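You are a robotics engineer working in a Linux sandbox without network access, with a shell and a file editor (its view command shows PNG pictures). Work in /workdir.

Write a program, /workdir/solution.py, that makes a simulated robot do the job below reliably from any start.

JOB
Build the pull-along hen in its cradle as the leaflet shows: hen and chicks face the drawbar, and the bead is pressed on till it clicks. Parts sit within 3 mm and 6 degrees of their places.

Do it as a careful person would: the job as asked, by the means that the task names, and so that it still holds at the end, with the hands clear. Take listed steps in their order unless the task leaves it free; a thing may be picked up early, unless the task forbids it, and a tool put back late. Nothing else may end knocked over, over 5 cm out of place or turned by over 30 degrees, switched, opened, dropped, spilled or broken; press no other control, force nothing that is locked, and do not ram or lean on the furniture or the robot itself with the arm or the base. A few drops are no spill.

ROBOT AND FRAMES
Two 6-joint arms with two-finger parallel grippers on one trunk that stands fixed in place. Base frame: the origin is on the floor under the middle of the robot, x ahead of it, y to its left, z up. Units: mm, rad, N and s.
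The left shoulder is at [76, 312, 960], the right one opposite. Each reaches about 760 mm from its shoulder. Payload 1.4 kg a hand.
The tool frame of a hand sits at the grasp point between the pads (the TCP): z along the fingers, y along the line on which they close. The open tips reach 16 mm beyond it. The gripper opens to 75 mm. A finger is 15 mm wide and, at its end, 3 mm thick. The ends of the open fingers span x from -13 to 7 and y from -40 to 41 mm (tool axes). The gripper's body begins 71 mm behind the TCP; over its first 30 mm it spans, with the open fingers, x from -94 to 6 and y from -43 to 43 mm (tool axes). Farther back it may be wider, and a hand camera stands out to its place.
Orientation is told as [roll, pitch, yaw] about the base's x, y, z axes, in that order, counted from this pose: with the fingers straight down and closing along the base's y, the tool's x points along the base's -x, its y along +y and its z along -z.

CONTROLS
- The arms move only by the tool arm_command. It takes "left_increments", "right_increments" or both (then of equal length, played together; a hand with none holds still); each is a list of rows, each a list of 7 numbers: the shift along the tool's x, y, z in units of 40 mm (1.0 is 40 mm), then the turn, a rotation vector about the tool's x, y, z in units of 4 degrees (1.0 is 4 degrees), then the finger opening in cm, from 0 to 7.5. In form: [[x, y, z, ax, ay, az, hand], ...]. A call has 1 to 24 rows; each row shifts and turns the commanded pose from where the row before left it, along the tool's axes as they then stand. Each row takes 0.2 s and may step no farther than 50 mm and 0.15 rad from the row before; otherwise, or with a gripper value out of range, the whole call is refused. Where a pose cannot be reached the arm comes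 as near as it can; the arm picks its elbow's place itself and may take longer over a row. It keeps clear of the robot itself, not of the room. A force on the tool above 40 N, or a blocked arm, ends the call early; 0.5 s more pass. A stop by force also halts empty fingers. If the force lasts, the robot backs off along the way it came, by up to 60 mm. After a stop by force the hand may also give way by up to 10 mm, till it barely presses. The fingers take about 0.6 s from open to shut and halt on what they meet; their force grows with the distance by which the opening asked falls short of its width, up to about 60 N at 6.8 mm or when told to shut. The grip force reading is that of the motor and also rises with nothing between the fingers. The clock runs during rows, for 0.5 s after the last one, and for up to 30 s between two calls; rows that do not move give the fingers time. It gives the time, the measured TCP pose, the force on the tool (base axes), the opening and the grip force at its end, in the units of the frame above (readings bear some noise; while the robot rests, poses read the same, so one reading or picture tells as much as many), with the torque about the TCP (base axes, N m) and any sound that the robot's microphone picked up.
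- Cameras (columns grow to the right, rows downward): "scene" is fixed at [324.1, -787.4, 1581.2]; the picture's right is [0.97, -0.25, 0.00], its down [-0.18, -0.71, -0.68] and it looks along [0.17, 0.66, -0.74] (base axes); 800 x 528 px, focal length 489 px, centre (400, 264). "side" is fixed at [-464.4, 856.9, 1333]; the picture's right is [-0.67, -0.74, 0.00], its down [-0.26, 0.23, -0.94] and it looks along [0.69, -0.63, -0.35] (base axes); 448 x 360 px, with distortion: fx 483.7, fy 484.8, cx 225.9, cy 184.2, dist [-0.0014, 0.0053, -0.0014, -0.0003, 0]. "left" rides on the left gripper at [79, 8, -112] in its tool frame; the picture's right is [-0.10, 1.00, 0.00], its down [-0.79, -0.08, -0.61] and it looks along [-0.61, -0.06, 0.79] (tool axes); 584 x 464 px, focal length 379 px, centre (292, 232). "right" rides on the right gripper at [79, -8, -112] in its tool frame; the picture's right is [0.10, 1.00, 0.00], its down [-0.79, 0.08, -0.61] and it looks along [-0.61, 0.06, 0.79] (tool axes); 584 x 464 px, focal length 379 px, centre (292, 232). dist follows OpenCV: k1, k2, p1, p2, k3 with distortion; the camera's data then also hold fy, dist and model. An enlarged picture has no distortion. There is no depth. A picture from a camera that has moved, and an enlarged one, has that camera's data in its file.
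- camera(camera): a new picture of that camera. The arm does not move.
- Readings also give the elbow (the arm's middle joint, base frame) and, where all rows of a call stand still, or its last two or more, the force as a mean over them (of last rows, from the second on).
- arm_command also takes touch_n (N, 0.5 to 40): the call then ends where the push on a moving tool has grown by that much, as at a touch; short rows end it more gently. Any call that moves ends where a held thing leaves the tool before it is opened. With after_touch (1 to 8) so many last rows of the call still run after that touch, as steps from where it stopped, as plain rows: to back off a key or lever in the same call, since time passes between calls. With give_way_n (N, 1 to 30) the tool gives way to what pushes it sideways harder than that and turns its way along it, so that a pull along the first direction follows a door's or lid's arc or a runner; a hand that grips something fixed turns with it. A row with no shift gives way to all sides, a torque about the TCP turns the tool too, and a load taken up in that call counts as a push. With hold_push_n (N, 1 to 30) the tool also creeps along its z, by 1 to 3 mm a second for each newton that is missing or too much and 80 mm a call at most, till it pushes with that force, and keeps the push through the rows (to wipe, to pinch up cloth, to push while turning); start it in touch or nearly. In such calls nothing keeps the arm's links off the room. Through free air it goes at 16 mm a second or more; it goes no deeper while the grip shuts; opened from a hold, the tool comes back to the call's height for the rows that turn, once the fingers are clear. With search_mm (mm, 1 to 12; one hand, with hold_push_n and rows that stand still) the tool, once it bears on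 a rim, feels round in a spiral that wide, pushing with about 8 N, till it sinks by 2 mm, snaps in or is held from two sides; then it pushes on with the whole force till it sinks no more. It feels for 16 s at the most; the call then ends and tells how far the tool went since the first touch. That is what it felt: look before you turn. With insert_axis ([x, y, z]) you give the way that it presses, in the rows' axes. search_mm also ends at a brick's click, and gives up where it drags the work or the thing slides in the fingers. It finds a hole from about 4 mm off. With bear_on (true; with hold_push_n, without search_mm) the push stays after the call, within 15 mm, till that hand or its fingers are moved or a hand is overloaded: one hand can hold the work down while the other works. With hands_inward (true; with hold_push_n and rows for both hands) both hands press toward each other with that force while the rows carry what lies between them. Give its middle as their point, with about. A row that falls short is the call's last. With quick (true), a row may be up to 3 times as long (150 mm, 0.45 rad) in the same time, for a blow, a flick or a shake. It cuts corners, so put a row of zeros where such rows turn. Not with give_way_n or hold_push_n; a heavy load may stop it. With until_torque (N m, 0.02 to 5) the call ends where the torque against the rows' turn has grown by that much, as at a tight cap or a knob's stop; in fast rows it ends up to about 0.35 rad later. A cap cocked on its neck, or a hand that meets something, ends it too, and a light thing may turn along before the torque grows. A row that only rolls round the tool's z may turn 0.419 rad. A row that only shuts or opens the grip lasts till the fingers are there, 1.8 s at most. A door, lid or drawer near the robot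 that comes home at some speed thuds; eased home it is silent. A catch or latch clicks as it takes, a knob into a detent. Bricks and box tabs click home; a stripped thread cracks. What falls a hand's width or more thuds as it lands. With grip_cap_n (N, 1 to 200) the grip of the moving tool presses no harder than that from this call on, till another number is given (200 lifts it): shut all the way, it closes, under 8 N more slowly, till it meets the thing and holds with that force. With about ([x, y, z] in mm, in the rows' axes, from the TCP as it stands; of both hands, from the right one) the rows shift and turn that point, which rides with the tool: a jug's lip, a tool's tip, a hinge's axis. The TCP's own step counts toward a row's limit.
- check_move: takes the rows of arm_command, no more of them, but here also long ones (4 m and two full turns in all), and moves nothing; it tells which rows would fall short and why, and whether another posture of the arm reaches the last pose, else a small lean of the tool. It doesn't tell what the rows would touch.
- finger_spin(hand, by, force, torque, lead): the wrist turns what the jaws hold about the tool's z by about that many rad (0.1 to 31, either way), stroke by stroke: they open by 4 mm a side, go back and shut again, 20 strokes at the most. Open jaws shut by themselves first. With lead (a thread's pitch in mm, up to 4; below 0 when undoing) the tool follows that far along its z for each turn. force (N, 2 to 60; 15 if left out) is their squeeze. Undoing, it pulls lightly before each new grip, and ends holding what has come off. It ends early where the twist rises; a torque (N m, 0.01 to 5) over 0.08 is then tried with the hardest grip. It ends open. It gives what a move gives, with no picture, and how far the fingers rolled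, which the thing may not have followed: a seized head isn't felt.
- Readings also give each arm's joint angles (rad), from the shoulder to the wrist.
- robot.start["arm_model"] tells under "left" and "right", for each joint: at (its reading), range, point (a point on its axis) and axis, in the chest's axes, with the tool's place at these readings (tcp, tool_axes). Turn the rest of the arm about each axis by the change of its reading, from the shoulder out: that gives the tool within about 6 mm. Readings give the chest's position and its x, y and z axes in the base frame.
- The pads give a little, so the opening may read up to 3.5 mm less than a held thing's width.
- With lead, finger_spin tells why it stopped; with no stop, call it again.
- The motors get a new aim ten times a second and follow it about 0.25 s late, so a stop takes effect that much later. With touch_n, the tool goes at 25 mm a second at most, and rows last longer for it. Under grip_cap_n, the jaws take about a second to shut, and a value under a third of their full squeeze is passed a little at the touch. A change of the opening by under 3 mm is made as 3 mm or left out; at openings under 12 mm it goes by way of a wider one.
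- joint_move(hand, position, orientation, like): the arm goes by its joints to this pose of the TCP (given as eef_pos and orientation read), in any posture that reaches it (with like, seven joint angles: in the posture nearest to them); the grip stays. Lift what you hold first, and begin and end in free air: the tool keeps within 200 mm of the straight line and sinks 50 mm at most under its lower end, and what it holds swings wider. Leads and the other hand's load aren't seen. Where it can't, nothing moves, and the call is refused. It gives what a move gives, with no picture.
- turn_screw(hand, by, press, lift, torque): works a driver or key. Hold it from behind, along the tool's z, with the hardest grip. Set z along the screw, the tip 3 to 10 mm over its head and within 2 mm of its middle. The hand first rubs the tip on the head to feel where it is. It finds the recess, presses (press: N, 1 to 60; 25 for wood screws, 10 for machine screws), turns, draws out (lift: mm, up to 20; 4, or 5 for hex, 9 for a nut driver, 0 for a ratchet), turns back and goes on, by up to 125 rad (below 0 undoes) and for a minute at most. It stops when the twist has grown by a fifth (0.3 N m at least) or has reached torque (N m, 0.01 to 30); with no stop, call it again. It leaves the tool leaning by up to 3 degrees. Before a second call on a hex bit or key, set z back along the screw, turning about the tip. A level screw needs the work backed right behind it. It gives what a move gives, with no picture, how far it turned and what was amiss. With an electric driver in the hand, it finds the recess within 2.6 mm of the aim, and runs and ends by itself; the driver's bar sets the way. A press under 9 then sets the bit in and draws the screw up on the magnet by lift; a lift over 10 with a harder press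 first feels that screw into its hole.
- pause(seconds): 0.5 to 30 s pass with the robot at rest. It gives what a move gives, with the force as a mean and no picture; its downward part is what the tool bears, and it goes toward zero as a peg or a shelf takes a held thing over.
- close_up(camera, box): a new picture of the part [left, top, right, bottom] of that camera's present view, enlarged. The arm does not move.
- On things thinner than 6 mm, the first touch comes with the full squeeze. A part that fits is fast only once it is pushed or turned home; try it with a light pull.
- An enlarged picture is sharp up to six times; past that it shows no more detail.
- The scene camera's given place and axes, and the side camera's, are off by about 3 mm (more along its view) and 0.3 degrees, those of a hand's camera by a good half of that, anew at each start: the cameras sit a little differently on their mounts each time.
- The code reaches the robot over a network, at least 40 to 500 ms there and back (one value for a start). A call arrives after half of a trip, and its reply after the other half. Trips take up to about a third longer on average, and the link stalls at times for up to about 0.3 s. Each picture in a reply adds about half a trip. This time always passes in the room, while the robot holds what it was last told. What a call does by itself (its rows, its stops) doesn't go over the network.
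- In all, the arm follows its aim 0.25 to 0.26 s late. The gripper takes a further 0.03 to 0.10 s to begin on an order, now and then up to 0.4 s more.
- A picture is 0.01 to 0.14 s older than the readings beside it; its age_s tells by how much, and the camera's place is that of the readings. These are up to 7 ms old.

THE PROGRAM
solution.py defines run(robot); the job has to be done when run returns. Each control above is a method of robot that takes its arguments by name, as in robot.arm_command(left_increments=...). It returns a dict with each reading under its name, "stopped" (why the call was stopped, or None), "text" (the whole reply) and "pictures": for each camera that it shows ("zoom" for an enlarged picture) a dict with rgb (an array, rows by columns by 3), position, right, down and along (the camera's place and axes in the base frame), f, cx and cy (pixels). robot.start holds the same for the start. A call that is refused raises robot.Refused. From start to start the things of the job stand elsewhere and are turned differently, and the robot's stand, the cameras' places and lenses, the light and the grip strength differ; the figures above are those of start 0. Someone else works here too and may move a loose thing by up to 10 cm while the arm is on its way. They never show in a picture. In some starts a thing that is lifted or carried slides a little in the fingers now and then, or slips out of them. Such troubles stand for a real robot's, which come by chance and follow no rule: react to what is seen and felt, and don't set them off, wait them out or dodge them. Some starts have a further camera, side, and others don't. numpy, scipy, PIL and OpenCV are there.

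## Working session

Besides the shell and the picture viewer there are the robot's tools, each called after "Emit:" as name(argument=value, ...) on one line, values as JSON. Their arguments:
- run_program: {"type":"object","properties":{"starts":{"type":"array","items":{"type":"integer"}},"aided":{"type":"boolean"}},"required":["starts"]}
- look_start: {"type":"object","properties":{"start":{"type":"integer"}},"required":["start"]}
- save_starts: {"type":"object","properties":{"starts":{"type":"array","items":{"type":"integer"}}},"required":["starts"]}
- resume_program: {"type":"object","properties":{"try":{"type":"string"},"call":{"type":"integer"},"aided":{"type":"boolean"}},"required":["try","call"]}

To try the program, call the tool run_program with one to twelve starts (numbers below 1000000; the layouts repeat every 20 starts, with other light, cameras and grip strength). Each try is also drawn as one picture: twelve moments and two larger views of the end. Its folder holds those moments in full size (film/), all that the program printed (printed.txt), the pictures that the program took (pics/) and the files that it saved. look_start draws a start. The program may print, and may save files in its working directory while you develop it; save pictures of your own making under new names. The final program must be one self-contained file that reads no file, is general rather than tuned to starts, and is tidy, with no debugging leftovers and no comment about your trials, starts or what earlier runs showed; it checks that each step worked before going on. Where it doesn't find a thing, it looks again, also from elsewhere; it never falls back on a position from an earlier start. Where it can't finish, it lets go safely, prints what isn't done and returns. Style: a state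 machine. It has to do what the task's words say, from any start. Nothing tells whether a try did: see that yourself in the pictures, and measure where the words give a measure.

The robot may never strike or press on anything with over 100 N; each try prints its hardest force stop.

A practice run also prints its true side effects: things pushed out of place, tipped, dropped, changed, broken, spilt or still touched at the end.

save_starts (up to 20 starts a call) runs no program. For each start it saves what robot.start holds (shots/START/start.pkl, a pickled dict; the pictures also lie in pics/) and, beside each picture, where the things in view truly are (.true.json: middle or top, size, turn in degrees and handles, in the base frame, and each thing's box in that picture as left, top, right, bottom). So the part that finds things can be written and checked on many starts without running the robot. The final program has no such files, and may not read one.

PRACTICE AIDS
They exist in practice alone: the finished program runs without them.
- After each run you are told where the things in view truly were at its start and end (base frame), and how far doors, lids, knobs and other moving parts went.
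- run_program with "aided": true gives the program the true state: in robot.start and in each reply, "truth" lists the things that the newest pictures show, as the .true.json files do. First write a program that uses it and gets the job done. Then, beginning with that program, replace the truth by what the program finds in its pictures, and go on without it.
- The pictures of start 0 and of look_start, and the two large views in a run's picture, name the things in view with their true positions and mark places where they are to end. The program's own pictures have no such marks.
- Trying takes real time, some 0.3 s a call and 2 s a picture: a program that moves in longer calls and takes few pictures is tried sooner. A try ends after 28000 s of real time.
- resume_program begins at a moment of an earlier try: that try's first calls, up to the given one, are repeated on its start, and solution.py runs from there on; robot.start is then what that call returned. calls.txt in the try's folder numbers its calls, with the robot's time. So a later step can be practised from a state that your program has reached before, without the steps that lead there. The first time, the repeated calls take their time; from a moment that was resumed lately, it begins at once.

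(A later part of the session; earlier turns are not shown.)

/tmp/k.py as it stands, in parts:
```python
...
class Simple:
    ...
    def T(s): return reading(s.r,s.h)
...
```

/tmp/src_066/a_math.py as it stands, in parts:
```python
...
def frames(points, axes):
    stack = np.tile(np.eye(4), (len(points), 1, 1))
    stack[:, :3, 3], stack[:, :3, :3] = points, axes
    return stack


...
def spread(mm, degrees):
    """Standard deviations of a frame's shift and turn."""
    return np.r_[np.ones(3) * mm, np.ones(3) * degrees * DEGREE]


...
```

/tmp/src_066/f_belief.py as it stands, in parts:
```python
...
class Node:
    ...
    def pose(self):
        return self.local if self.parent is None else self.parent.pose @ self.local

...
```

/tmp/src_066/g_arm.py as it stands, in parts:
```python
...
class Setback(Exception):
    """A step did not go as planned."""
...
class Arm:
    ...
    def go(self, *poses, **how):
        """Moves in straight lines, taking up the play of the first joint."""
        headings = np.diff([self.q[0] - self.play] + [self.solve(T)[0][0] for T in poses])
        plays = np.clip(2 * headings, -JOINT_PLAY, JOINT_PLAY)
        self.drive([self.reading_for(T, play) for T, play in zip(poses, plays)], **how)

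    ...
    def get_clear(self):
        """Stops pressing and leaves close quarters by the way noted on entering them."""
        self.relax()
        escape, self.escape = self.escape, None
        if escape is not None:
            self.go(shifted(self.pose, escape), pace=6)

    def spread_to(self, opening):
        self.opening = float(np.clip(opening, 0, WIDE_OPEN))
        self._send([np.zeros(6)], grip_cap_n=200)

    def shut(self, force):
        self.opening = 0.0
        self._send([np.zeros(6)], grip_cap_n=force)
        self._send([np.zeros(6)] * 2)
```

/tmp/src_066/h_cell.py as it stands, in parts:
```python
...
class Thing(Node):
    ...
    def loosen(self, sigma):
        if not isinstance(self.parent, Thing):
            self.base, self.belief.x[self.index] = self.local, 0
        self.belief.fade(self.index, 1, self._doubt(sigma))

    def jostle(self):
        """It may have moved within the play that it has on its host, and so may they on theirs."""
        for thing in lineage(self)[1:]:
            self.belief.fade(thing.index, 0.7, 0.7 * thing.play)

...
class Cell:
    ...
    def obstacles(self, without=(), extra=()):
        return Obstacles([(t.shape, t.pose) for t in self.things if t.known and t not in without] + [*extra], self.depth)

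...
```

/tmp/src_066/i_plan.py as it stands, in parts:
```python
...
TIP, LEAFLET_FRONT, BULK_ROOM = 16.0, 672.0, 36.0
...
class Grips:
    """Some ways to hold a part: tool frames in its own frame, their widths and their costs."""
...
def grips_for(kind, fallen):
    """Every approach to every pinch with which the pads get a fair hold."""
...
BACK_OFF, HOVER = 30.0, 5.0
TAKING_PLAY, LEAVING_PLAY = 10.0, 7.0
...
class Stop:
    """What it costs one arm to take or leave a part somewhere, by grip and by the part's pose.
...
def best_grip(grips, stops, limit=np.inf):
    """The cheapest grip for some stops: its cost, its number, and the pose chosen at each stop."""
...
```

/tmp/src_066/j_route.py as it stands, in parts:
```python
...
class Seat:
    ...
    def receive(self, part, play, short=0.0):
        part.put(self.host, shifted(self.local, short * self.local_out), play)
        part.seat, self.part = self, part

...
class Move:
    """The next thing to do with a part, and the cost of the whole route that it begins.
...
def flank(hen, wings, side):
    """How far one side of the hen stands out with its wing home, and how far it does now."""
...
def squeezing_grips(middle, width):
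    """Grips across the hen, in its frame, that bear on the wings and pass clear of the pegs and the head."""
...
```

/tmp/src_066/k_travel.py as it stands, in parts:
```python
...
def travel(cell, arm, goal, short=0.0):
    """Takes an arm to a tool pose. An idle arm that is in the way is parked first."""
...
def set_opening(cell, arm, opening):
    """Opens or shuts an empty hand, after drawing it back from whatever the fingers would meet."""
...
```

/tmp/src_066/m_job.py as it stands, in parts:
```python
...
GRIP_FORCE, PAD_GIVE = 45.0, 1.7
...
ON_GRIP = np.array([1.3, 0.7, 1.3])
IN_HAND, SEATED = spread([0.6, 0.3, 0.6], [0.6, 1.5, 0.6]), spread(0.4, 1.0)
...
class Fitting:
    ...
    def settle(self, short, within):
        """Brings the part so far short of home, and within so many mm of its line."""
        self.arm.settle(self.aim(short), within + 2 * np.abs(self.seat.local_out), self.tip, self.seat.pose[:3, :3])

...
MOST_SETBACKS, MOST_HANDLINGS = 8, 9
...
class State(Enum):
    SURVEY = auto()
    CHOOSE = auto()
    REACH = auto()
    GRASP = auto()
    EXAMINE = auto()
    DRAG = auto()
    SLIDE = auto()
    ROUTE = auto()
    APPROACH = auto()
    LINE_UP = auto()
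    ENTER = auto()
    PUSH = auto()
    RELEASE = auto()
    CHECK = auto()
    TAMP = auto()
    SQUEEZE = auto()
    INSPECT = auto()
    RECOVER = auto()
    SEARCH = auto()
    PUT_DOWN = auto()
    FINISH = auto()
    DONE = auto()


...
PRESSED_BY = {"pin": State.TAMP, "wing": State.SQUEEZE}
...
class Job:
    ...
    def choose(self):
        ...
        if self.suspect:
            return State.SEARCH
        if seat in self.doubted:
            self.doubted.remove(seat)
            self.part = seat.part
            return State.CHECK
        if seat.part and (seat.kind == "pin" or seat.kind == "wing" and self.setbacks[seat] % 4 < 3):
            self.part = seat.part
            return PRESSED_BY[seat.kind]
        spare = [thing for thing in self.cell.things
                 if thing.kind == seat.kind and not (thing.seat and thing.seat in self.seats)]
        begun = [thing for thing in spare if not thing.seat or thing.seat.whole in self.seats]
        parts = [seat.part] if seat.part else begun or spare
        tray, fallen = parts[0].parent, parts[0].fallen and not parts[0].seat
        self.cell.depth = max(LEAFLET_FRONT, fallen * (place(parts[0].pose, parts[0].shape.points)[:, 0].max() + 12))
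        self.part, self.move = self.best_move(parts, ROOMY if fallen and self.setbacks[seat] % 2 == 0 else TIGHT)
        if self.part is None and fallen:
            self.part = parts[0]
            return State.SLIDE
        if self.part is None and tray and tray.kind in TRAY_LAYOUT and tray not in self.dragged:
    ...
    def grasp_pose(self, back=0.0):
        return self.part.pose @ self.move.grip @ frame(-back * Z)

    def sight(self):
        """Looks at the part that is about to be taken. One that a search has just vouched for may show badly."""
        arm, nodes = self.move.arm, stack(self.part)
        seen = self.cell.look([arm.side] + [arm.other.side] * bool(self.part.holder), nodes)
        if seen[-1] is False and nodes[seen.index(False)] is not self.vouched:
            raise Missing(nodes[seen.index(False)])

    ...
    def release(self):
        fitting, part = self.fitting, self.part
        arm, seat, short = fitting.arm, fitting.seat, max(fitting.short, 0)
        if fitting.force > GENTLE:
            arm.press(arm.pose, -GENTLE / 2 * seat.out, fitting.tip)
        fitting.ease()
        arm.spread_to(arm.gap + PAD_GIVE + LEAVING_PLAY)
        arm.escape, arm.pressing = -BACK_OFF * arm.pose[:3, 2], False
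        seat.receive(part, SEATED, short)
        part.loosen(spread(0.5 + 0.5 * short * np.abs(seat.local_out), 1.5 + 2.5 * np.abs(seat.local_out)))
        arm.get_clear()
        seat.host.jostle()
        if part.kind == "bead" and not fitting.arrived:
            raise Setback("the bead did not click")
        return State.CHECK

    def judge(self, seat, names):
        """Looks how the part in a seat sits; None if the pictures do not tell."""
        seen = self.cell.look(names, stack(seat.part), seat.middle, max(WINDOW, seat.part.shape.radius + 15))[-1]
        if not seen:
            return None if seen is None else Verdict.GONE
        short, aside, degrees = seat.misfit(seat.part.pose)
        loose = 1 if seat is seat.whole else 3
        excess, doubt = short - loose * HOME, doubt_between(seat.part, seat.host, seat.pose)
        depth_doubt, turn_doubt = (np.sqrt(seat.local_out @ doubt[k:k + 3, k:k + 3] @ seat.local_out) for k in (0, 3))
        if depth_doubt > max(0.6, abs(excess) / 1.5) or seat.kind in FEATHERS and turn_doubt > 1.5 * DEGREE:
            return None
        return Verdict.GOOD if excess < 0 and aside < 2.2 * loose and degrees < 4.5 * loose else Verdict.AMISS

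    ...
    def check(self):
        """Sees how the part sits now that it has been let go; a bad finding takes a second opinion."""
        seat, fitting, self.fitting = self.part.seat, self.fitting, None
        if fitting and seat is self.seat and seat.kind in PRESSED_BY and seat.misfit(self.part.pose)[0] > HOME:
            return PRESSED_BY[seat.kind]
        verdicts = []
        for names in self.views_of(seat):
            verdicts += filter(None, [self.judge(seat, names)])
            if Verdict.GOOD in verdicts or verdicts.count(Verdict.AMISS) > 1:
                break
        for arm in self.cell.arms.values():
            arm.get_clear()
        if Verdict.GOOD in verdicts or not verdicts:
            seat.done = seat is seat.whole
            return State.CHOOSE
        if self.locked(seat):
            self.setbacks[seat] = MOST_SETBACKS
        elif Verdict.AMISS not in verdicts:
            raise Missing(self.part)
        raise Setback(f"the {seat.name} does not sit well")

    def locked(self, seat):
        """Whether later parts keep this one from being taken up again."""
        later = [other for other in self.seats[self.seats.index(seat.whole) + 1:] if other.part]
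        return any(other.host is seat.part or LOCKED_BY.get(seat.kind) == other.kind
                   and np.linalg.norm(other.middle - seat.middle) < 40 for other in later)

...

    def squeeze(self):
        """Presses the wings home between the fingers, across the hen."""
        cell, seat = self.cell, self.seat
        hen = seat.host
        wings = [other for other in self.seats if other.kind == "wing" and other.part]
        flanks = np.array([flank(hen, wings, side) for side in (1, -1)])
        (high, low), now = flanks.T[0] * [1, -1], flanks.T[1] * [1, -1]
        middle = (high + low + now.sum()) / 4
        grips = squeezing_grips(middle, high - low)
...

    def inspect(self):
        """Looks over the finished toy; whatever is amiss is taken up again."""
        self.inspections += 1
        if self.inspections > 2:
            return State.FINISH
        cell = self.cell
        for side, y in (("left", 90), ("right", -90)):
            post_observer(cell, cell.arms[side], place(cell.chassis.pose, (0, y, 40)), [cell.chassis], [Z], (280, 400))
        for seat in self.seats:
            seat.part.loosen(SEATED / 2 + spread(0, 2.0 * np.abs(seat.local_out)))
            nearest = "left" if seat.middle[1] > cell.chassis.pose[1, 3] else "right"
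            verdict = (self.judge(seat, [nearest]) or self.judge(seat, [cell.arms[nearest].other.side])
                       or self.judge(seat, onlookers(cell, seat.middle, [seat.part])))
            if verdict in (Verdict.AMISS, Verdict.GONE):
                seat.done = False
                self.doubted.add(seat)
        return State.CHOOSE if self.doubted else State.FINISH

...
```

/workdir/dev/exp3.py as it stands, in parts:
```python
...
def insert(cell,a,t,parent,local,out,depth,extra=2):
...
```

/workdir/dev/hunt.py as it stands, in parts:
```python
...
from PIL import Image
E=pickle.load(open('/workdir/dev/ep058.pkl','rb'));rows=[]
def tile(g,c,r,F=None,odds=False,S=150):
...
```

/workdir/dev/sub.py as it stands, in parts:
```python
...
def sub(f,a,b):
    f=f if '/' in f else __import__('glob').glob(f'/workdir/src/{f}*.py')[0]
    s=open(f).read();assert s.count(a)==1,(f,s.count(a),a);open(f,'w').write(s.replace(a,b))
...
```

View /tmp/a.png

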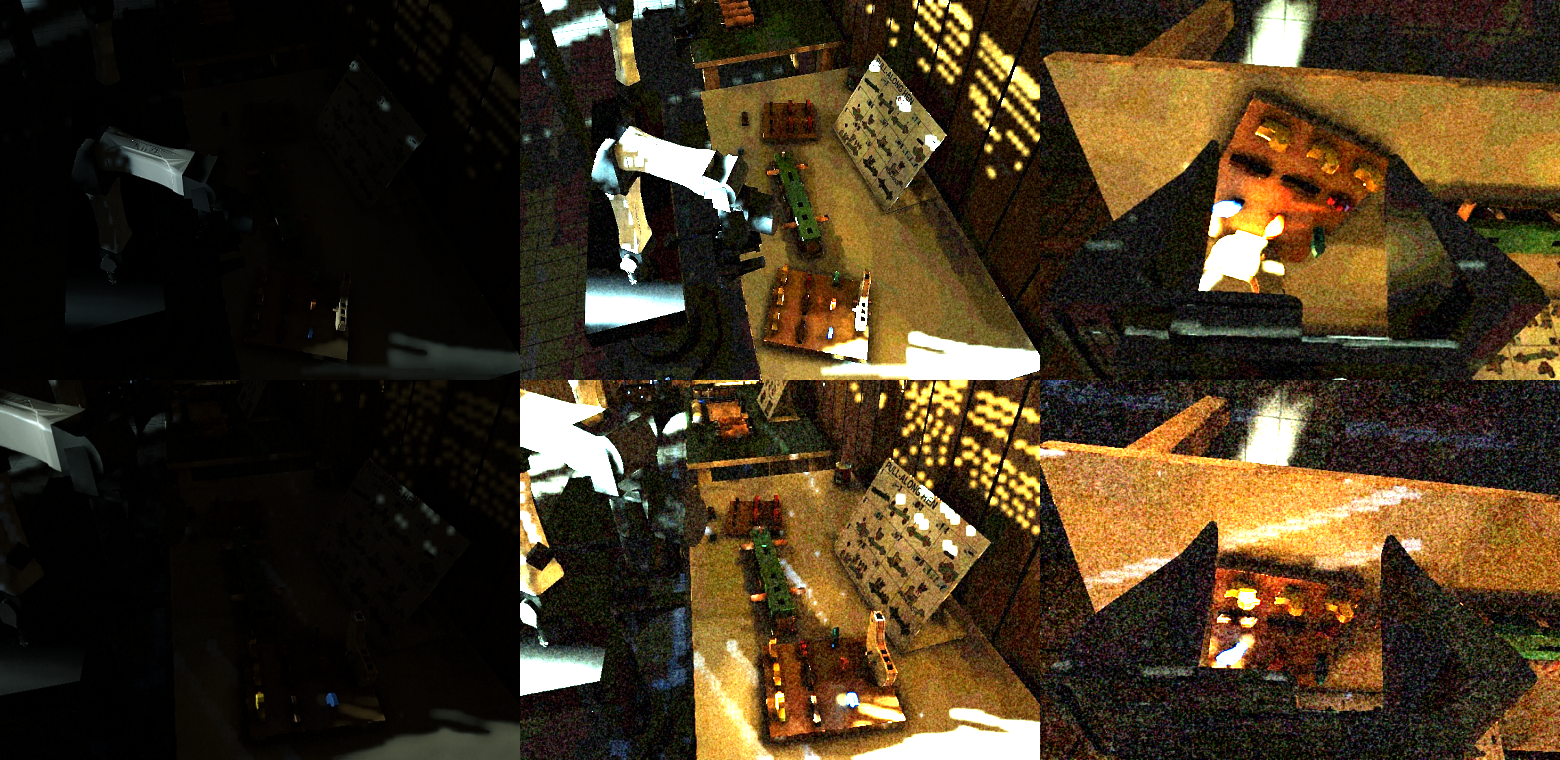

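```bash
cd /workdir; grep -n "def squeezing_grips" -A22 src/*.py; grep -n "^class Seat" -A62 src/*.py | cut -d- -f3- ; grep -n "def flank" -A8 src/*.py; sed -n 330,349p src/m_job.py
```

```text
src/j_route.py:317:def squeezing_grips(middle, width):
src/j_route.py-318-    """Grips across the hen, in its frame, that bear on the wings and pass clear of the pegs and the head."""
src/j_route.py-319-    pegs = np.array([(0, y, PEG_HEIGHT) for y in PEGS])
src/j_route.py-320-    tools = np.array([frame(pegs.mean(0) + (middle, y, z), tool_axes(slanted(angle), side * X)) @ frame([0, 0, 6 - TIP])
src/j_route.py-321-                      for y in range(-20, 21, 4) for z in range(0, 13, 3) for angle in range(180, 361, 6)
src/j_route.py-322-                      for side in (1, -1)])
src/j_route.py-323-    x, _, z = np.moveaxis([place(inv(tool), pegs) for tool in tools], -1, 0)
src/j_route.py-324-    back, front, _, _ = finger_at(z)
src/j_route.py-325-    room = np.max([z - TIP, x - front, 0.74 * (back - x)], 0).min(1)
src/j_route.py-326-    pads = (tools @ [0, 0, TIP - 6, 1])[:, 1:3] - pegs.mean(0)[1:]
src/j_route.py-327-    cost = np.linalg.norm(pads, axis=1) / 5 + 8 * np.exp(-(room - 3.5) / 1.5)
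src/j_route.py-328-    palms = hand_balls(tools, np.zeros(len(tools)))[:, PALM]
src/j_route.py-329-    good = (room > 5.5) & (Obstacles([(SHAPES["hen"], np.eye(4))]).clearance(palms, 12) > 9)
src/j_route.py-330-    return Grips(tools[good], np.full(good.sum(), width), cost[good])
src/j_route.py-331-
src/j_route.py-332-
src/j_route.py-333-def laying_pose(cell, part):
src/j_route.py-334-    """A tool pose that lays the held part on a free place of the table, as flat as may be."""
src/j_route.py-335-    arm, random, count = part.holder, np.random.default_rng(0), 6000
src/j_route.py-336-    tools = frames(random.uniform([390, -260, 0], [450, 120, 0], (count, 3)),
src/j_route.py-337-                   Rotation.random(count, random_state=0).as_matrix())
src/j_route.py-338-    hand = hand_balls(tools, np.full(count, arm.gap + PAD_GIVE + TAKING_PLAY))
src/j_route.py-339-    heights = (tools @ part.local)[:, 2] @ np.c_[part.shape.sparse, np.ones(len(part.shape.sparse))].T
src/j_route.py:9:class Seat:
    """A place for a part on its host. The part leaves it along out, after depth mm.

    Where working at it would roll the chassis, hold tells on which side to press the chassis down.
    """

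    def __init__(self, name, kind, host, at, out, depth, hold=0):
        self.name, self.kind, self.host, self.local = name, kind, host, frame(at)
        self.local_out, self.depth, self.hold = out, depth, hold
        self.shorts = SHORTS.get(kind, (0,))
        self.whole, self.part, self.done = self, None, False

    @cached_property
    def perch(self):
        """The outer end of the seat, where a part can wait for a better grip or the other hand."""
        short = PERCHES[self.kind]
        perch = Seat(self.name, self.kind, self.host, self.local[:3, 3] + short * self.local_out,
                     self.local_out, self.depth - short, self.hold)
        perch.shorts, perch.whole = (0,), self
        return perch

    @property
    def pose(self):
        return self.host.pose @ self.local

    @property
    def middle(self):
        return place(self.pose, SHAPES[self.kind].middle)

    @property
    def out(self):
        return self.host.pose[:3, :3] @ self.local_out

    def receive(self, part, play, short=0.0):
        part.put(self.host, shifted(self.local, short * self.local_out), play)
        part.seat, self.part = self, part

    def way_from(self, poses):
        """The shift that takes a part from some pose in this seat to just outside it."""
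        short = (poses[..., :3, 3] - self.pose[:3, 3]) @ self.out
        return np.multiply.outer(np.maximum(self.depth - short, 0) + HOVER, self.out)

    def variants(self, leaning):
        """Poses in which a part may be let go here, and their costs."""
        leans = [(np.eye(3), 0.0)]
        if leaning:
            leans += [(turn(side * axis, 2.5), 2.5) for axis in ((Y, Z) if self.kind == "wing" else (X, Y, Z))
                      for side in (1, -1)]
        found = [(shifted(self.pose @ frame(R=lean), self.out * short) @ likeness, 2 * np.sqrt(short) + cost)
                 for short in self.shorts for lean, cost in leans for likeness in likenesses(self.kind)]
        return map(np.array, zip(*found))

    def entered(self, pose):
        short, aside, _ = self.misfit(pose)
        return short < self.depth - 2.2 and aside < 2.5

    def misfit(self, pose):
        """How far a part at some pose is short of this seat and beside it (mm), and turned (degrees)."""
        relative = inv(self.pose) @ pose
        step = offset(np.eye(4), relative @ inv(nearest_likeness(self.kind, relative)))
        turned = np.cross(step[3:], self.local_out) if self.kind in ROUND else step[3:]
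        return (step[:3] @ self.local_out, np.linalg.norm(np.cross(step[:3], self.local_out)),
                np.linalg.norm(turned) / DEGREE)
src/j_route.py:308:def flank(hen, wings, side):
src/j_route.py-309-    """How far one side of the hen stands out with its wing home, and how far it does now."""
src/j_route.py-310-    for seat in wings:
src/j_route.py-311-        if seat.hold == side:
src/j_route.py-312-            home = abs(seat.local[0, 3]) + seat.part.shape.points[:, 0].max()
src/j_route.py-313-            return home, home + seat.misfit(seat.part.pose)[0]
src/j_route.py-314-    return HEN_FLANK, HEN_FLANK
src/j_route.py-315-
src/j_route.py-316-
            part.put(arm, inv(arm.pose) @ finding.pose, spread(1.5, 3))
            self.cell.look([arm.side, arm.other.side], [part], finding.pivot[:3, 3], part.shape.radius + 30)
        return State.ROUTE

    @property
    def misheld(self):
        return abs(self.move.arm.gap + PAD_GIVE - self.move.width) > 2.5

    def jammed(self, seat, shot):
        """Whether a picture shows that a host has come along with the part that was drawn from it."""
        host, base, along, raised = seat.host, seat.host.base, np.abs(seat.local_out), []
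        staying = self.cell.fit(shot, host, spread(3 - 3 * along, 1.5 * along) + STILL)
        for way in (8, 16):
            host.base = base @ frame(way * seat.local_out)
            raised.append(self.cell.fit(shot, host, spread(4 + 4 * along, 4)))
        host.base, coming = base, max(raised, key=lambda fit: fit.support)
        come = (coming.pose @ seat.local - seat.pose)[:3, 3] @ seat.out
        return come > 5 and coming.support > max(PLAIN, staying.support + 0.12)

    def drag(self):
```

```bash
cd /workdir; cat dev/sub.py; cat > /tmp/e.py <<'E'
import sys; sys.path.insert(0,'/workdir/dev')
from sub import *
sub('j_','self.whole, self.part, self.done = self, None, False','self.whole, self.part, self.done, self.clicked = self, None, False, False')
sub('m_','''        if part.kind == "bead" and not fitting.arrived:
            raise Setback("the bead did not click")
''','''        if part.kind == "bead":
            seat.clicked = fitting.arrived
            if not seat.clicked:
                raise Setback("the bead did not click")
''')
sub('m_','''        loose = 1 if seat is seat.whole else 3
''','''        loose = 3 if seat.clicked or seat is not seat.whole else np.interp(self.setbacks[seat], (2, 5), (1, 1.3))
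''')
sub('m_','''    SQUEEZE = auto()
''','''    SQUEEZE = auto()
    STRAIGHTEN = auto()
''')
sub('m_','''            return PRESSED_BY[seat.kind]
        spare =''','''            return PRESSED_BY[seat.kind]
        if seat.part and seat.kind == "bar" and self.locked(seat):
            return State.STRAIGHTEN
        spare =''')
sub('m_','''        if self.locked(seat):
            self.setbacks[seat] = MOST_SETBACKS
''','''        if self.locked(seat):
            self.setbacks[seat] += 1 if seat.kind == "bar" else max(MOST_SETBACKS - self.setbacks[seat], 0)
''')
s=open('/workdir/src/m_job.py').read()
a=s.index('    def squeeze(self):');b=s.index('    def inspect(self):')
s=s[:a]+'''    def pinch(self, grips, play, touched):
        """Shuts the handier hand for a moment, by one of some grips in the frame of the seat's host."""
        cell, host = self.cell, self.seat.host
        stops = {arm: Stop(arm, grips, host.pose[None], 0, 0 * Z, play, cell.obstacles(touched), 0.4)
                 for arm in cell.arms.values()}
        plans = [(*best_grip(grips, [stop])[:2], arm) for arm, stop in stops.items()]
        cost, grip, arm = min(plans, key=lambda plan: plan[0])
        if np.isinf(cost):
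            raise Setback(f"there is no way to get at the {self.seat.name}")
        for each in cell.arms.values():
            each.get_clear()
        self.part, self.move = host, Move(cost, arm, grips.frames[grip])
        self.attempt = arm, self.grasp_pose()
        set_opening(cell, arm, grips.widths[grip] + play)
        travel(cell, arm, self.grasp_pose(BACK_OFF + 10))
        self.sight()
        arm.escape = -(BACK_OFF + 10) * arm.pose[:3, 2]
        arm.go(self.grasp_pose(5), pace=6)
        arm.settle(self.grasp_pose(), ON_GRIP)
        arm.shut(GRIP_FORCE)
        arm.spread_to(arm.gap + PAD_GIVE + TAKING_PLAY)
        arm.get_clear()
        host.jostle()
        self.part = self.seat.part

    def squeeze(self):
        """Presses the wings home between the fingers, across the hen."""
        hen = self.seat.host
        wings = [seat for seat in self.seats if seat.kind == "wing" and seat.part]
        flanks = np.array([flank(hen, wings, side) for side in (1, -1)])
        (high, low), now = flanks.T[0] * [1, -1], flanks.T[1] * [1, -1]
        middle = (high + low + now.sum()) / 4
        play = 2 * np.abs(now - middle).max() - high + low + TAKING_PLAY
        self.pinch(squeezing_grips(middle, high - low), play, [wing.part for wing in wings] + [hen])
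        for wing in wings:
            wing.receive(wing.part, SEATED)
            wing.part.loosen(spread([2, 0, 0], 0))
        return State.CHECK

    def straighten(self):
        """Turns the drawbar back into line under the bead."""
        seat, grips = self.seat, grips_for("bar", False)
        leverage = (grips.frames @ [0, 0, TIP - 5, 1])[:, 1]
        self.pinch(Grips(seat.local @ grips.frames, grips.widths, grips.costs + 0.2 * (40 - leverage)), TAKING_PLAY + 4,
                   [seat.part])
        seat.receive(seat.part, SEATED)
        seat.part.loosen(spread(0, [0, 0, 3]))
        return State.CHECK

'''+s[b:]
open('/workdir/src/m_job.py','w').write(s)
E
python3 /tmp/e.py; cat dev/base.py | sed -n 1,200p | grep -n "def restore" -A28; ls runs/066_start159/ck | tr '\n' ' '
```

```text
import os;os.chdir('/workdir')
def sub(f,a,b):
    f=f if '/' in f else __import__('glob').glob(f'/workdir/src/{f}*.py')[0]
    s=open(f).read();assert s.count(a)==1,(f,s.count(a),a);open(f,'w').write(s.replace(a,b))
def between(f,a,b,new):
    "replaces from a up to (not including) b"
    f=f if '/' in f else __import__('glob').glob(f'/workdir/src/{f}*.py')[0]
    s=open(f).read();assert s.count(a)==1,(f,s.count(a),a);i=s.index(a);j=s.index(b,i+1) if b else len(s);open(f,'w').write(s[:i]+new+s[j:])
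1010.pkl 1087.pkl 1119.pkl 1152.pkl 1184.pkl 1220.pkl 1252.pkl 132.pkl 17.pkl 171.pkl 217.pkl 258.pkl 341.pkl 397.pkl 450.pkl 500.pkl 534.pkl 571.pkl 603.pkl 65.pkl 666.pkl 777.pkl 842.pkl 924.pkl 
```

```bash
cd /workdir; cat > /tmp/e.py <<'E'
import sys; sys.path.insert(0,'/workdir/dev')
from sub import *
sub('m_','''        if self.locked(seat):
            self.setbacks[seat] += 1 if seat.kind == "bar" else max(MOST_SETBACKS - self.setbacks[seat], 0)
''','''        if self.locked(seat) and seat.kind != "bar":
            self.setbacks[seat] = MOST_SETBACKS
''')
E
python3 /tmp/e.py; cat dev/base.py; dev/res 066_start159 1252 "[setattr(x,'clicked',False) for s in job.seats for x in [s]+([s.perch] if s.kind in PERCHES else [])]"; tail -8 solution.py
```

```text
def loud(f,self):
    try: return f(self)
    except (ArithmeticError,LookupError,ValueError):
        import traceback;traceback.print_exc(file=sys.stdout);raise
def traced(name):
    f=getattr(Job,name)
    def g(self):
        t=time.process_time();DEV['tag']=self.cell.robot.tag=name+' '+(self.seat.name if self.seat else '')
        if name=='choose' and DEV.get('ck',1) and hasattr(self.cell.robot,'log'): checkpoint(self,next((s.name for s in self.seats if not s.done),'end'))
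        print(f'== {name} [{self.seat.name if self.seat else ""}] call {DEV.get("base",0)+len(self.cell.robot.log)-1} pic {DEV["n"]} cpu {t:.0f}');r=loud(f,self)
        if name in('choose','route') and r in(State.REACH,State.APPROACH):
            m=self.move;print('   ->',self.seat.name,m.arm.side,f'cost {m.cost:.1f}',('put '+m.seat.name+('' if m.seat is m.seat.whole else ' PERCH')+' '+str(six(offset(np.eye(4),m.pose)))) if m.grip is None else f'grip w {m.width:.1f} dir {(self.part.pose@m.grip)[:3,2]}'+(' MEET' if m.meeting is not None else ''))
        if name=='grasp': print('   in hand',six(offset(self.move.grip,inv(self.part.local))),'gap',round(self.move.arm.gap,1),'width',round(self.move.width,1))
        if name=='survey': print('   found',[(t.kind,t.pose[:3,3].round(1).tolist(),round(yaw_of(t.pose),1)) if t.found else t.kind+' MISSING' for t in self.cell.things if t.parent is None])
        if DEV.get('until') and name=='choose' and self.seat and self.seat.name==DEV['until']: return State.DONE
        if DEV.get('stop') and name=='recover' and sum(self.setbacks.values())>=DEV['stop']: return State.DONE
        return r
    setattr(Job,name,g)
for s in State:
    if hasattr(Job,s.name.lower()): traced(s.name.lower())
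def err6(seat,pose):
    rel=inv(seat.pose)@pose;return six(offset(np.eye(4),rel@inv(nearest_likeness(seat.kind,rel))))
def chassis6(cell): return six(cell.belief.x[cell.chassis.index])
_watch=Fitting.watch
def watch(self):
    try: _watch(self)
    finally: print('   watch',err6(self.seat,self.part.pose),'hold',six(offset(self.planned_hold,self.part.local)),'ch',chassis6(self.cell)[[0,1,4]])
Fitting.watch=watch
_adv=Fitting.advance
def adv(self,step,force):
    r=_adv(self,step,force);a=self.arm;print(f'   advance F {force} ->',err6(self.seat,self.part.pose),'read',np.array(a.robot.log[-1][2][a.side+'_ft_force']));return r
Fitting.advance=adv
_judge=Job.judge
def judge(self,seat,sides):
    r=_judge(self,seat,sides);print('   judge',seat.name,*sides,r and r.name,err6(seat,seat.part.pose));return r
Job.judge=judge
_settle=Arm.settle
def settle(self,*a,**k):
    n=len(self.robot.log);_settle(self,*a,**k);print(f'    # settle {self.side} {len(self.robot.log)-n} calls miss',self.miss(a[0],*a[2:3]))
Arm.settle=settle
_vp=viewpoint
def viewpoint(*a):
    r=_vp(*a);print(f'    # viewpoint {a[1].side} {r[1]:.2f}');return r
_press=Arm.press
def press(self,T,force,point=(0,0,0),**k):
    _press(self,T,force,point,**k)
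    if self.gap<3: print('   bear',self.side,round(np.linalg.norm(force),1),'miss',self.miss(T,point),'z',round(place(self.pose,point)[2],1),'dir',T[:3,2])
Arm.press=press
_study=study
def study(cell,part,*a):
    t=time.process_time();spot=place(part.pose,part.shape.middle);DEV['finds']=[];r=_study(cell,part,*a)
    far=lambda a,b:apart(a.pose@nearest_likeness(part.kind,inv(a.pose)@b.pose),b.pose)[1]>20
    print('TRUE STUDY',part.kind,'held' if part.holder else '',spot.round(),'pic',DEV['n'],r and f"-> {r.pivot[:3,3].round()} up {r.pose[2,:3]} sure {r.sureness:.2f} rival {max([f.merit/r.merit for f in DEV['finds'] if far(r,f)] or [0]):.2f}"+(f" moved {six(offset(part.pose,r.pose@inv(nearest_likeness(part.kind,inv(part.pose)@r.pose))))}" if part.holder else ''),f'cpu {time.process_time()-t:.0f}')
    if DEV['finds']:
        G=DEV['glimpses'];F=r or max(DEV['finds'],key=lambda f:f.merit);tiles=[]
        for g in G:
            v=g.view;c=F.pivot[:3,3];p=v.project(c);k=75/(v.f/place(inv(v.pose),c)[2]*(1.15*g.shape.radius+6));M=np.array([[k,0,75-k*p[0]],[0,k,75-k*p[1]]])
            im=cv2.warpAffine(cv2.GaussianBlur((255*(np.clip(v.rgb,0,255)/255)**.8).astype(np.uint8),(0,0),.4/abs(k)),M,(150,150));B=g.bodies+[(g.shape,F.pose)]
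            for q in Drawing(v,B,[len(B)-1],g.backdrop).edges(len(B)-1,4/abs(k),3000)['pixel']: cv2.circle(im,tuple(np.round((M@np.r_[q,1])*16).astype(int)),3,(255,0,255),-1,cv2.LINE_AA,4)
            tiles.append(im)
        im=np.hstack((tiles+[tiles[0]*0]*3)[:3]);cv2.putText(im,f"{DEV['n']} {r.sureness if r else -9:.2f}",(2,12),0,.45,(255,255,0));cv2.imwrite(f'study_{DEV["n"]:04d}.png',im[...,::-1])
    return r
_Fi=Finding.__init__
def Fi(self,glimpses,pivot):
    _Fi(self,glimpses,pivot);DEV['finds'].append(self);DEV['glimpses']=glimpses
Finding.__init__=Fi
DEV['stop']=1
def body(robot):
    job=restore(robot,'066_start159',1252);job.setbacks.clear()
    [setattr(x,'clicked',False) for s in job.seats for x in [s]+([s.perch] if s.kind in PERCHES else [])]
    job.run(State.CHOOSE)
run=devrun(body)

TRAYS={(389.0, 251.0): [[[0.94801, -0.31824, 0.0, 575.87815], [0.31824, 0.94801, 0.0, 336.92126], [0.0, 0.0, 1.0, 740.0], [0.0, 0.0, 0.0, 1.0]], [[0.98782, 0.15563, 0.0, 636.1583], [-0.15563, 0.98782, 0.0, -453.898], [0.0, 0.0, 1.0, 740.0], [0.0, 0.0, 0.0, 1.0]], [[0.98481, 0.17365, 0.0, 385.52704], [-0.17365, 0.98481, 0.0, 231.30384], [0.0, 0.0, 1.0, 740.0], [0.0, 0.0, 0.0, 1.0]], [410.0, 70.0]], (379.0, 311.0): [[[0.99684, -0.07943, 0.0, 578.95382], [0.07943, 0.99684, 0.0, 275.81503], [0.0, 0.0, 1.0, 740.0], [0.0, 0.0, 0.0, 1.0]], [[0.99941, -0.03446, 0.0, 656.96385], [0.03446, 0.99941, 0.0, -399.14663], [0.0, 0.0, 1.0, 740.0], [0.0, 0.0, 0.0, 1.0]], [[0.86603, -0.5, 0.0, 389.0], [0.5, 0.86603, 0.0, 293.67949], [0.0, 0.0, 1.0, 740.0], [0.0, 0.0, 0.0, 1.0]], [417.0, 223.0]], (451.0, 236.0): [[[0.99974, -0.0227, 0.0, 633.42782], [0.0227, 0.99974, 0.0, 325.56694], [0.0, 0.0, 1.0, 740.0], [0.0, 0.0, 0.0, 1.0]], [[0.99778, 0.06663, 0.0, 632.74486], [-0.06663, 0.99778, 0.0, -471.03676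], [0.0, 0.0, 1.0, 740.0], [0.0, 0.0, 0.0, 1.0]], [[0.99985, 0.01745, 0.0, 450.65095], [-0.01745, 0.99985, 0.0, 216.00305], [0.0, 0.0, 1.0, 740.0], [0.0, 0.0, 0.0, 1.0]], [499.0, 161.0]], (371.0, 292.0): [[[0.94573, 0.32495, 0.0, 577.68737], [-0.32495, 0.94573, 0.0, 312.45028], [0.0, 0.0, 1.0, 740.0], [0.0, 0.0, 0.0, 1.0]], [[0.96808, 0.25064, 0.0, 683.05419], [-0.25064, 0.96808, 0.0, -489.90484], [0.0, 0.0, 1.0, 740.0], [0.0, 0.0, 0.0, 1.0]], [[0.85717, -0.51504, 0.0, 381.30076], [0.51504, 0.85717, 0.0, 274.85665], [0.0, 0.0, 1.0, 740.0], [0.0, 0.0, 0.0, 1.0]], [462.0, 106.0]], (423.0, 296.0): [[[0.91926, 0.39366, 0.0, 632.63706], [-0.39366, 0.91926, 0.0, 259.70692], [0.0, 0.0, 1.0, 740.0], [0.0, 0.0, 0.0, 1.0]], [[0.88658, -0.46257, 0.0, 611.34697], [0.46257, 0.88658, 0.0, -393.08152], [0.0, 0.0, 1.0, 740.0], [0.0, 0.0, 0.0, 1.0]], [[0.81915, -0.57358, 0.0, 434.47153], [0.57358, 0.81915, 0.0, 279.61696], [0.0, 0.0, 1.0, 740.0], [0.0, 0.0, 0.0, 1.0]], [364.0, 74.0]], (410.0, 244.0): [[[0.90092, 0.43398, 0.0, 611.79045], [-0.43398, 0.90092, 0.0, 276.53883], [0.0, 0.0, 1.0, 740.0], [0.0, 0.0, 0.0, 1.0]], [[0.99355, -0.11337, 0.0, 658.01918], [0.11337, 0.99355, 0.0, -410.96218], [0.0, 0.0, 1.0, 740.0], [0.0, 0.0, 0.0, 1.0]], [[0.98163, -0.19081, 0.0, 413.81618], [0.19081, 0.98163, 0.0, 224.36746], [0.0, 0.0, 1.0, 740.0], [0.0, 0.0, 0.0, 1.0]], [413.0, 146.0]], (374.0, 319.0): [[[0.9529, -0.30329, 0.0, 561.17823], [0.30329, 0.9529, 0.0, 314.60203], [0.0, 0.0, 1.0, 740.0], [0.0, 0.0, 0.0, 1.0]], [[0.99978, -0.0208, 0.0, 712.2776], [0.0208, 0.99978, 0.0, -474.1782], [0.0, 0.0, 1.0, 740.0], [0.0, 0.0, 0.0, 1.0]], [[0.99756, 0.06976, 0.0, 372.60487], [-0.06976, 0.99756, 0.0, 299.04872], [0.0, 0.0, 1.0, 740.0], [0.0, 0.0, 0.0, 1.0]], [380.0, 123.0]], (386.0, 309.0): [[[0.99785,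 -0.06557, 0.0, 545.25], [0.06557, 0.99785, 0.0, 253.83532], [0.0, 0.0, 1.0, 740.0], [0.0, 0.0, 0.0, 1.0]], [[0.99994, -0.01076, 0.0, 626.00101], [0.01076, 0.99994, 0.0, -483.86098], [0.0, 0.0, 1.0, 740.0], [0.0, 0.0, 0.0, 1.0]], [[0.93969, -0.34202, 0.0, 392.8404], [0.34202, 0.93969, 0.0, 290.20615], [0.0, 0.0, 1.0, 740.0], [0.0, 0.0, 0.0, 1.0]], [403.0, 204.0]], (462.0, 344.0): [[[0.96978, -0.24396, 0.0, 646.80446], [0.24396, 0.96978, 0.0, 275.08413], [0.0, 0.0, 1.0, 740.0], [0.0, 0.0, 0.0, 1.0]], [[0.99324, -0.11606, 0.0, 597.5623], [0.11606, 0.99324, 0.0, -392.98823], [0.0, 0.0, 1.0, 740.0], [0.0, 0.0, 0.0, 1.0]], [[0.85717, 0.51504, 0.0, 451.69924], [-0.51504, 0.85717, 0.0, 326.85665], [0.0, 0.0, 1.0, 740.0], [0.0, 0.0, 0.0, 1.0]], [351.0, 121.0]], (454.0, 188.0): [[[0.99942, -0.03407, 0.0, 609.88705], [0.03407, 0.99942, 0.0, 264.65413], [0.0, 0.0, 1.0, 740.0], [0.0, 0.0, 0.0, 1.0]], [[0.99956, 0.02961, 0.0, 600.65387], [-0.02961, 0.99956, 0.0, -450.32461], [0.0, 0.0, 1.0, 740.0], [0.0, 0.0, 0.0, 1.0]], [[0.99863, -0.05234, 0.0, 455.04672], [0.05234, 0.99863, 0.0, 168.02741], [0.0, 0.0, 1.0, 740.0], [0.0, 0.0, 0.0, 1.0]], [437.0, 103.0]], (397.0, 293.0): [[[0.99715, -0.07545, 0.0, 564.89696], [0.07545, 0.99715, 0.0, 249.62499], [0.0, 0.0, 1.0, 740.0], [0.0, 0.0, 0.0, 1.0]], [[0.87988, 0.47519, 0.0, 621.26877], [-0.47519, 0.87988, 0.0, -499.21859], [0.0, 0.0, 1.0, 740.0], [0.0, 0.0, 0.0, 1.0]], [[0.98481, 0.17365, 0.0, 393.52704], [-0.17365, 0.98481, 0.0, 273.30384], [0.0, 0.0, 1.0, 740.0], [0.0, 0.0, 0.0, 1.0]], [363.0, 97.0]], (474.0, 223.0): [[[0.99231, 0.12379, 0.0, 634.28933], [-0.12379, 0.99231, 0.0, 326.91268], [0.0, 0.0, 1.0, 740.0], [0.0, 0.0, 0.0, 1.0]], [[0.98349, 0.18098, 0.0, 612.01098], [-0.18098, 0.98349, 0.0, -488.34031], [0.0, 0.0, 1.0, 740.0], [0.0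, 0.0, 0.0, 1.0]], [[0.9703, -0.24192, 0.0, 478.83844], [0.24192, 0.9703, 0.0, 203.59409], [0.0, 0.0, 1.0, 740.0], [0.0, 0.0, 0.0, 1.0]], [416.0, 241.0]], (469.0, 339.0): [[[0.97153, 0.23691, 0.0, 648.06527], [-0.23691, 0.97153, 0.0, 318.92389], [0.0, 0.0, 1.0, 740.0], [0.0, 0.0, 0.0, 1.0]], [[0.90629, 0.42267, 0.0, 613.56134], [-0.42267, 0.90629, 0.0, -510.88396], [0.0, 0.0, 1.0, 740.0], [0.0, 0.0, 0.0, 1.0]], [[0.98769, 0.15643, 0.0, 465.87131], [-0.15643, 0.98769, 0.0, 319.24623], [0.0, 0.0, 1.0, 740.0], [0.0, 0.0, 0.0, 1.0]], [405.0, 161.0]], (418.0, 251.0): [[[0.99218, -0.12483, 0.0, 599.60176], [0.12483, 0.99218, 0.0, 257.25391], [0.0, 0.0, 1.0, 740.0], [0.0, 0.0, 0.0, 1.0]], [[0.97745, -0.21115, 0.0, 635.24095], [0.21115, 0.97745, 0.0, -425.80931], [0.0, 0.0, 1.0, 740.0], [0.0, 0.0, 0.0, 1.0]], [[0.99027, 0.13917, 0.0, 415.21654], [-0.13917, 0.99027, 0.0, 231.19464], [0.0, 0.0, 1.0, 740.0], [0.0, 0.0, 0.0, 1.0]], [365.0, 46.0]], (370.0, 274.0): [[[0.96235, -0.27181, 0.0, 601.97218], [0.27181, 0.96235, 0.0, 293.29166], [0.0, 0.0, 1.0, 740.0], [0.0, 0.0, 0.0, 1.0]], [[0.97971, -0.20044, 0.0, 628.45164], [0.20044, 0.97971, 0.0, -418.41517], [0.0, 0.0, 1.0, 740.0], [0.0, 0.0, 0.0, 1.0]], [[0.92718, -0.37461, 0.0, 377.49213], [0.37461, 0.92718, 0.0, 255.45632], [0.0, 0.0, 1.0, 740.0], [0.0, 0.0, 0.0, 1.0]], [380.0, 45.0]], (405.0, 300.0): [[[0.97877, 0.20494, 0.0, 573.33259], [-0.20494, 0.97877, 0.0, 273.15366], [0.0, 0.0, 1.0, 740.0], [0.0, 0.0, 0.0, 1.0]], [[0.99575, 0.09206, 0.0, 716.81979], [-0.09206, 0.99575, 0.0, -458.91619], [0.0, 0.0, 1.0, 740.0], [0.0, 0.0, 0.0, 1.0]], [[0.99939, -0.0349, 0.0, 405.69799], [0.0349, 0.99939, 0.0, 280.01218], [0.0, 0.0, 1.0, 740.0], [0.0, 0.0, 0.0, 1.0]], [400.0, 142.0]], (405.0, 251.0): [[[0.99704, 0.0769, 0.0, 591.18004], [-0.0769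, 0.99704, 0.0, 338.32284], [0.0, 0.0, 1.0, 740.0], [0.0, 0.0, 0.0, 1.0]], [[0.95258, 0.30428, 0.0, 631.66976], [-0.30428, 0.95258, 0.0, -495.35347], [0.0, 0.0, 1.0, 740.0], [0.0, 0.0, 0.0, 1.0]], [[0.98769, -0.15643, 0.0, 408.12869], [0.15643, 0.98769, 0.0, 231.24623], [0.0, 0.0, 1.0, 740.0], [0.0, 0.0, 0.0, 1.0]], [509.0, 116.0]], (414.0, 282.0): [[[0.98348, 0.18099, 0.0, 625.05144], [-0.18099, 0.98348, 0.0, 320.85385], [0.0, 0.0, 1.0, 740.0], [0.0, 0.0, 0.0, 1.0]], [[0.98509, -0.17207, 0.0, 624.09582], [0.17207, 0.98509, 0.0, -420.72586], [0.0, 0.0, 1.0, 740.0], [0.0, 0.0, 0.0, 1.0]], [[0.99756, 0.06976, 0.0, 412.60487], [-0.06976, 0.99756, 0.0, 262.04872], [0.0, 0.0, 1.0, 740.0], [0.0, 0.0, 0.0, 1.0]], [425.0, 188.0]], (360.0, 282.0): [[[0.81392, 0.58098, 0.0, 596.95946], [-0.58098, 0.81392, 0.0, 279.25946], [0.0, 0.0, 1.0, 740.0], [0.0, 0.0, 0.0, 1.0]], [[0.99859, 0.05311, 0.0, 658.83134], [-0.05311, 0.99859, 0.0, -453.01937], [0.0, 0.0, 1.0, 740.0], [0.0, 0.0, 0.0, 1.0]], [[0.99619, -0.08716, 0.0, 361.74311], [0.08716, 0.99619, 0.0, 262.07611], [0.0, 0.0, 1.0, 740.0], [0.0, 0.0, 0.0, 1.0]], [431.0, 75.0]], (397.0, 299.0): [[[0.94665, -0.32228, 0.0, 559.78594], [0.32228, 0.94665, 0.0, 259.18787], [0.0, 0.0, 1.0, 740.0], [0.0, 0.0, 0.0, 1.0]], [[0.90101, -0.43379, 0.0, 675.00654], [0.43379, 0.90101, 0.0, -391.29398], [0.0, 0.0, 1.0, 740.0], [0.0, 0.0, 0.0, 1.0]], [[0.84805, -0.52992, 0.0, 407.59839], [0.52992, 0.84805, 0.0, 282.03904], [0.0, 0.0, 1.0, 740.0], [0.0, 0.0, 0.0, 1.0]], [374.0, 150.0]]}
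```

Emit:
resume_program(try="066_start159", call=1252)

```text
start 159: the program ran to its end; ended at 1843 s after 3 calls; force stops 0; side effects: none; picture: runs/067_start159/film.png
truly, at the start (base frame, mm): red wheel middle [560.0, 259.0, 773.0], turned -71.0 degrees; walnut linchpin middle [481.0, 259.0, 763.0], turned -71.0 degrees; red wheel middle [590.0, 170.0, 773.0], turned -71.0 degrees; walnut linchpin middle [496.0, 213.0, 763.0], turned -71.0 degrees; red wheel middle [626.0, 282.0, 773.0], turned -71.0 degrees; walnut linchpin middle [512.0, 168.0, 763.0], turned -71.0 degrees; red wheel middle [656.0, 193.0, 773.0], turned -71.0 degrees; walnut linchpin middle [527.0, 122.0, 763.0], turned -71.0 degrees; walnut drawbar middle [397.0, 299.0, 745.0], turned -58.0 degrees; wooden hen middle [675.0, -391.0, 816.0], turned -64.0 degrees; walnut wing middle [538.0, -454.0, 764.0], turned -64.0 degrees; walnut wing middle [571.0, -522.0, 764.0], turned -64.0 degrees; red comb middle [510.0, -394.0, 768.0], turned -64.0 degrees; teal tail feather middle [575.0, -356.0, 786.0], turned -64.0 degrees; orange tail feather middle [607.0, -422.0, 784.0], turned -64.0 degrees; blue tail feather middle [639.0, -489.0, 776.0], turned -64.0 degrees
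truly, at the end (base frame, mm): red wheel middle [508.0, -207.0, 785.0], turned -90.0 degrees; walnut linchpin middle [612.0, 8.0, 791.0], turned -66.0 degrees; red wheel middle [590.0, -208.0, 785.0], turned -90.0 degrees; walnut linchpin middle [488.0, 9.0, 790.0], turned -53.0 degrees; red wheel middle [591.0, 8.0, 785.0], turned -90.0 degrees; walnut linchpin middle [487.0, -207.0, 791.0], turned -112.0 degrees; red wheel middle [509.0, 9.0, 785.0], turned -90.0 degrees; walnut linchpin middle [611.0, -208.0, 791.0], turned -113.0 degrees; walnut drawbar middle [552.0, 74.0, 802.0], turned -96.0 degrees; wooden hen middle [550.0, -27.0, 850.0], turned -90.0 degrees; walnut wing middle [566.0, -31.0, 843.0], turned -90.0 degrees; walnut wing middle [535.0, -31.0, 843.0], turned -90.0 degrees; red comb middle [550.0, 6.0, 924.0], turned -90.0 degrees; teal tail feather middle [550.0, -45.0, 898.0], turned -87.0 degrees; orange tail feather middle [550.0, -68.0, 896.0], turned -90.0 degrees; blue tail feather middle [550.0, -93.0, 888.0], turned -90.0 degrees
```

```bash
cd /workdir; cat runs/067_start159/log.txt | cut -c1-200 | tail -20; cat runs/067_start159/printed.txt | tail -5
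```

```text
CHECKPOINT 1252 drawbar
== choose [] call 1252 pic 0 cpu 1
== check [drawbar] call 1252 pic 0 cpu 1
    #1 left chassis exp 437 cnt 82 sup 1.00 sure 1.00 det 0.93 d [ 0.02  0.24 -0.03  0.03 -0.08 -0.09] sd [0.3  0.11 0.23] 
    #2 right chassis exp 483 cnt 424 sup 0.89 sure 0.89 det 0.87 d [ 0.25 -0.2   0.09 -0.09  0.03 -0.06] sd [0.1  0.19 0.08] 
    #1 left bar exp 104 cnt 106 sup 1.00 sure 1.00 det 0.84 d [-0.09 -0.23 -0.13  0.01  0.03 -0.04] sd [0.37 0.11 0.13] 
    #2 right bar exp 49 cnt 50 sup 1.00 sure 1.00 det 0.97 d [ 0.24 -0.05 -0.08 -0.08  0.06 -0.22] sd [0.13 0.34 0.09] 
   judge drawbar left right AMISS [-0.29 -0.32  0.22  0.09  0.15 -5.  ]
    #3 side chassis exp 274 cnt 264 sup 0.97 sure 0.97 det 0.91 d [ 0.27  0.18  0.02 -0.02 -0.14 -0.11] sd [0.24 0.69 0.21] 
    #3 side bar exp 17 cnt 18 sup 1.00 sure 1.00 det 1.00 d [ 0.18 -0.02  0.    0.02  0.01 -0.04] sd [0.26 0.73 0.26] 
   judge drawbar side AMISS [-0.25 -0.31  0.21  0.09  0.16 -5.01]
CHECK: the drawbar does not sit well
== recover [drawbar] call 1255 pic 3 cpu 2
Not done: drawbar
```

```bash
cd /workdir; dev/res 066_start159 1252 "DEV['stop']=4;[setattr(x,'clicked',False) for s in job.seats for x in [s]+([s.perch] if s.kind in PERCHES else [])]"
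```

```text
(no output)
```

Emit:
resume_program(try="066_start159", call=1252)

```text
start 159: the program ran to its end; ended at 1891 s after 50 calls; force stops 0; side effects: none; picture: runs/068_start159/film.png
truly, at the start (base frame, mm): red wheel middle [560.0, 259.0, 773.0], turned -71.0 degrees; walnut linchpin middle [481.0, 259.0, 763.0], turned -71.0 degrees; red wheel middle [590.0, 170.0, 773.0], turned -71.0 degrees; walnut linchpin middle [496.0, 213.0, 763.0], turned -71.0 degrees; red wheel middle [626.0, 282.0, 773.0], turned -71.0 degrees; walnut linchpin middle [512.0, 168.0, 763.0], turned -71.0 degrees; red wheel middle [656.0, 193.0, 773.0], turned -71.0 degrees; walnut linchpin middle [527.0, 122.0, 763.0], turned -71.0 degrees; walnut drawbar middle [397.0, 299.0, 745.0], turned -58.0 degrees; wooden hen middle [675.0, -391.0, 816.0], turned -64.0 degrees; walnut wing middle [538.0, -454.0, 764.0], turned -64.0 degrees; walnut wing middle [571.0, -522.0, 764.0], turned -64.0 degrees; red comb middle [510.0, -394.0, 768.0], turned -64.0 degrees; teal tail feather middle [575.0, -356.0, 786.0], turned -64.0 degrees; orange tail feather middle [607.0, -422.0, 784.0], turned -64.0 degrees; blue tail feather middle [639.0, -489.0, 776.0], turned -64.0 degrees
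truly, at the end (base frame, mm): red wheel middle [508.0, -207.0, 785.0], turned -90.0 degrees; walnut linchpin middle [612.0, 8.0, 791.0], turned -66.0 degrees; red wheel middle [590.0, -208.0, 785.0], turned -90.0 degrees; walnut linchpin middle [488.0, 9.0, 790.0], turned -53.0 degrees; red wheel middle [591.0, 8.0, 785.0], turned -90.0 degrees; walnut linchpin middle [487.0, -207.0, 791.0], turned -112.0 degrees; red wheel middle [509.0, 9.0, 785.0], turned -90.0 degrees; walnut linchpin middle [611.0, -208.0, 791.0], turned -112.0 degrees; walnut drawbar middle [550.0, 74.0, 802.0], turned -89.0 degrees; wooden hen middle [550.0, -27.0, 850.0], turned -90.0 degrees; walnut wing middle [566.0, -31.0, 843.0], turned -90.0 degrees; walnut wing middle [535.0, -31.0, 843.0], turned -90.0 degrees; red comb middle [550.0, 6.0, 924.0], turned -90.0 degrees; teal tail feather middle [550.0, -45.0, 898.0], turned -87.0 degrees; orange tail feather middle [550.0, -68.0, 896.0], turned -90.0 degrees; blue tail feather middle [550.0, -93.0, 888.0], turned -90.0 degrees
```

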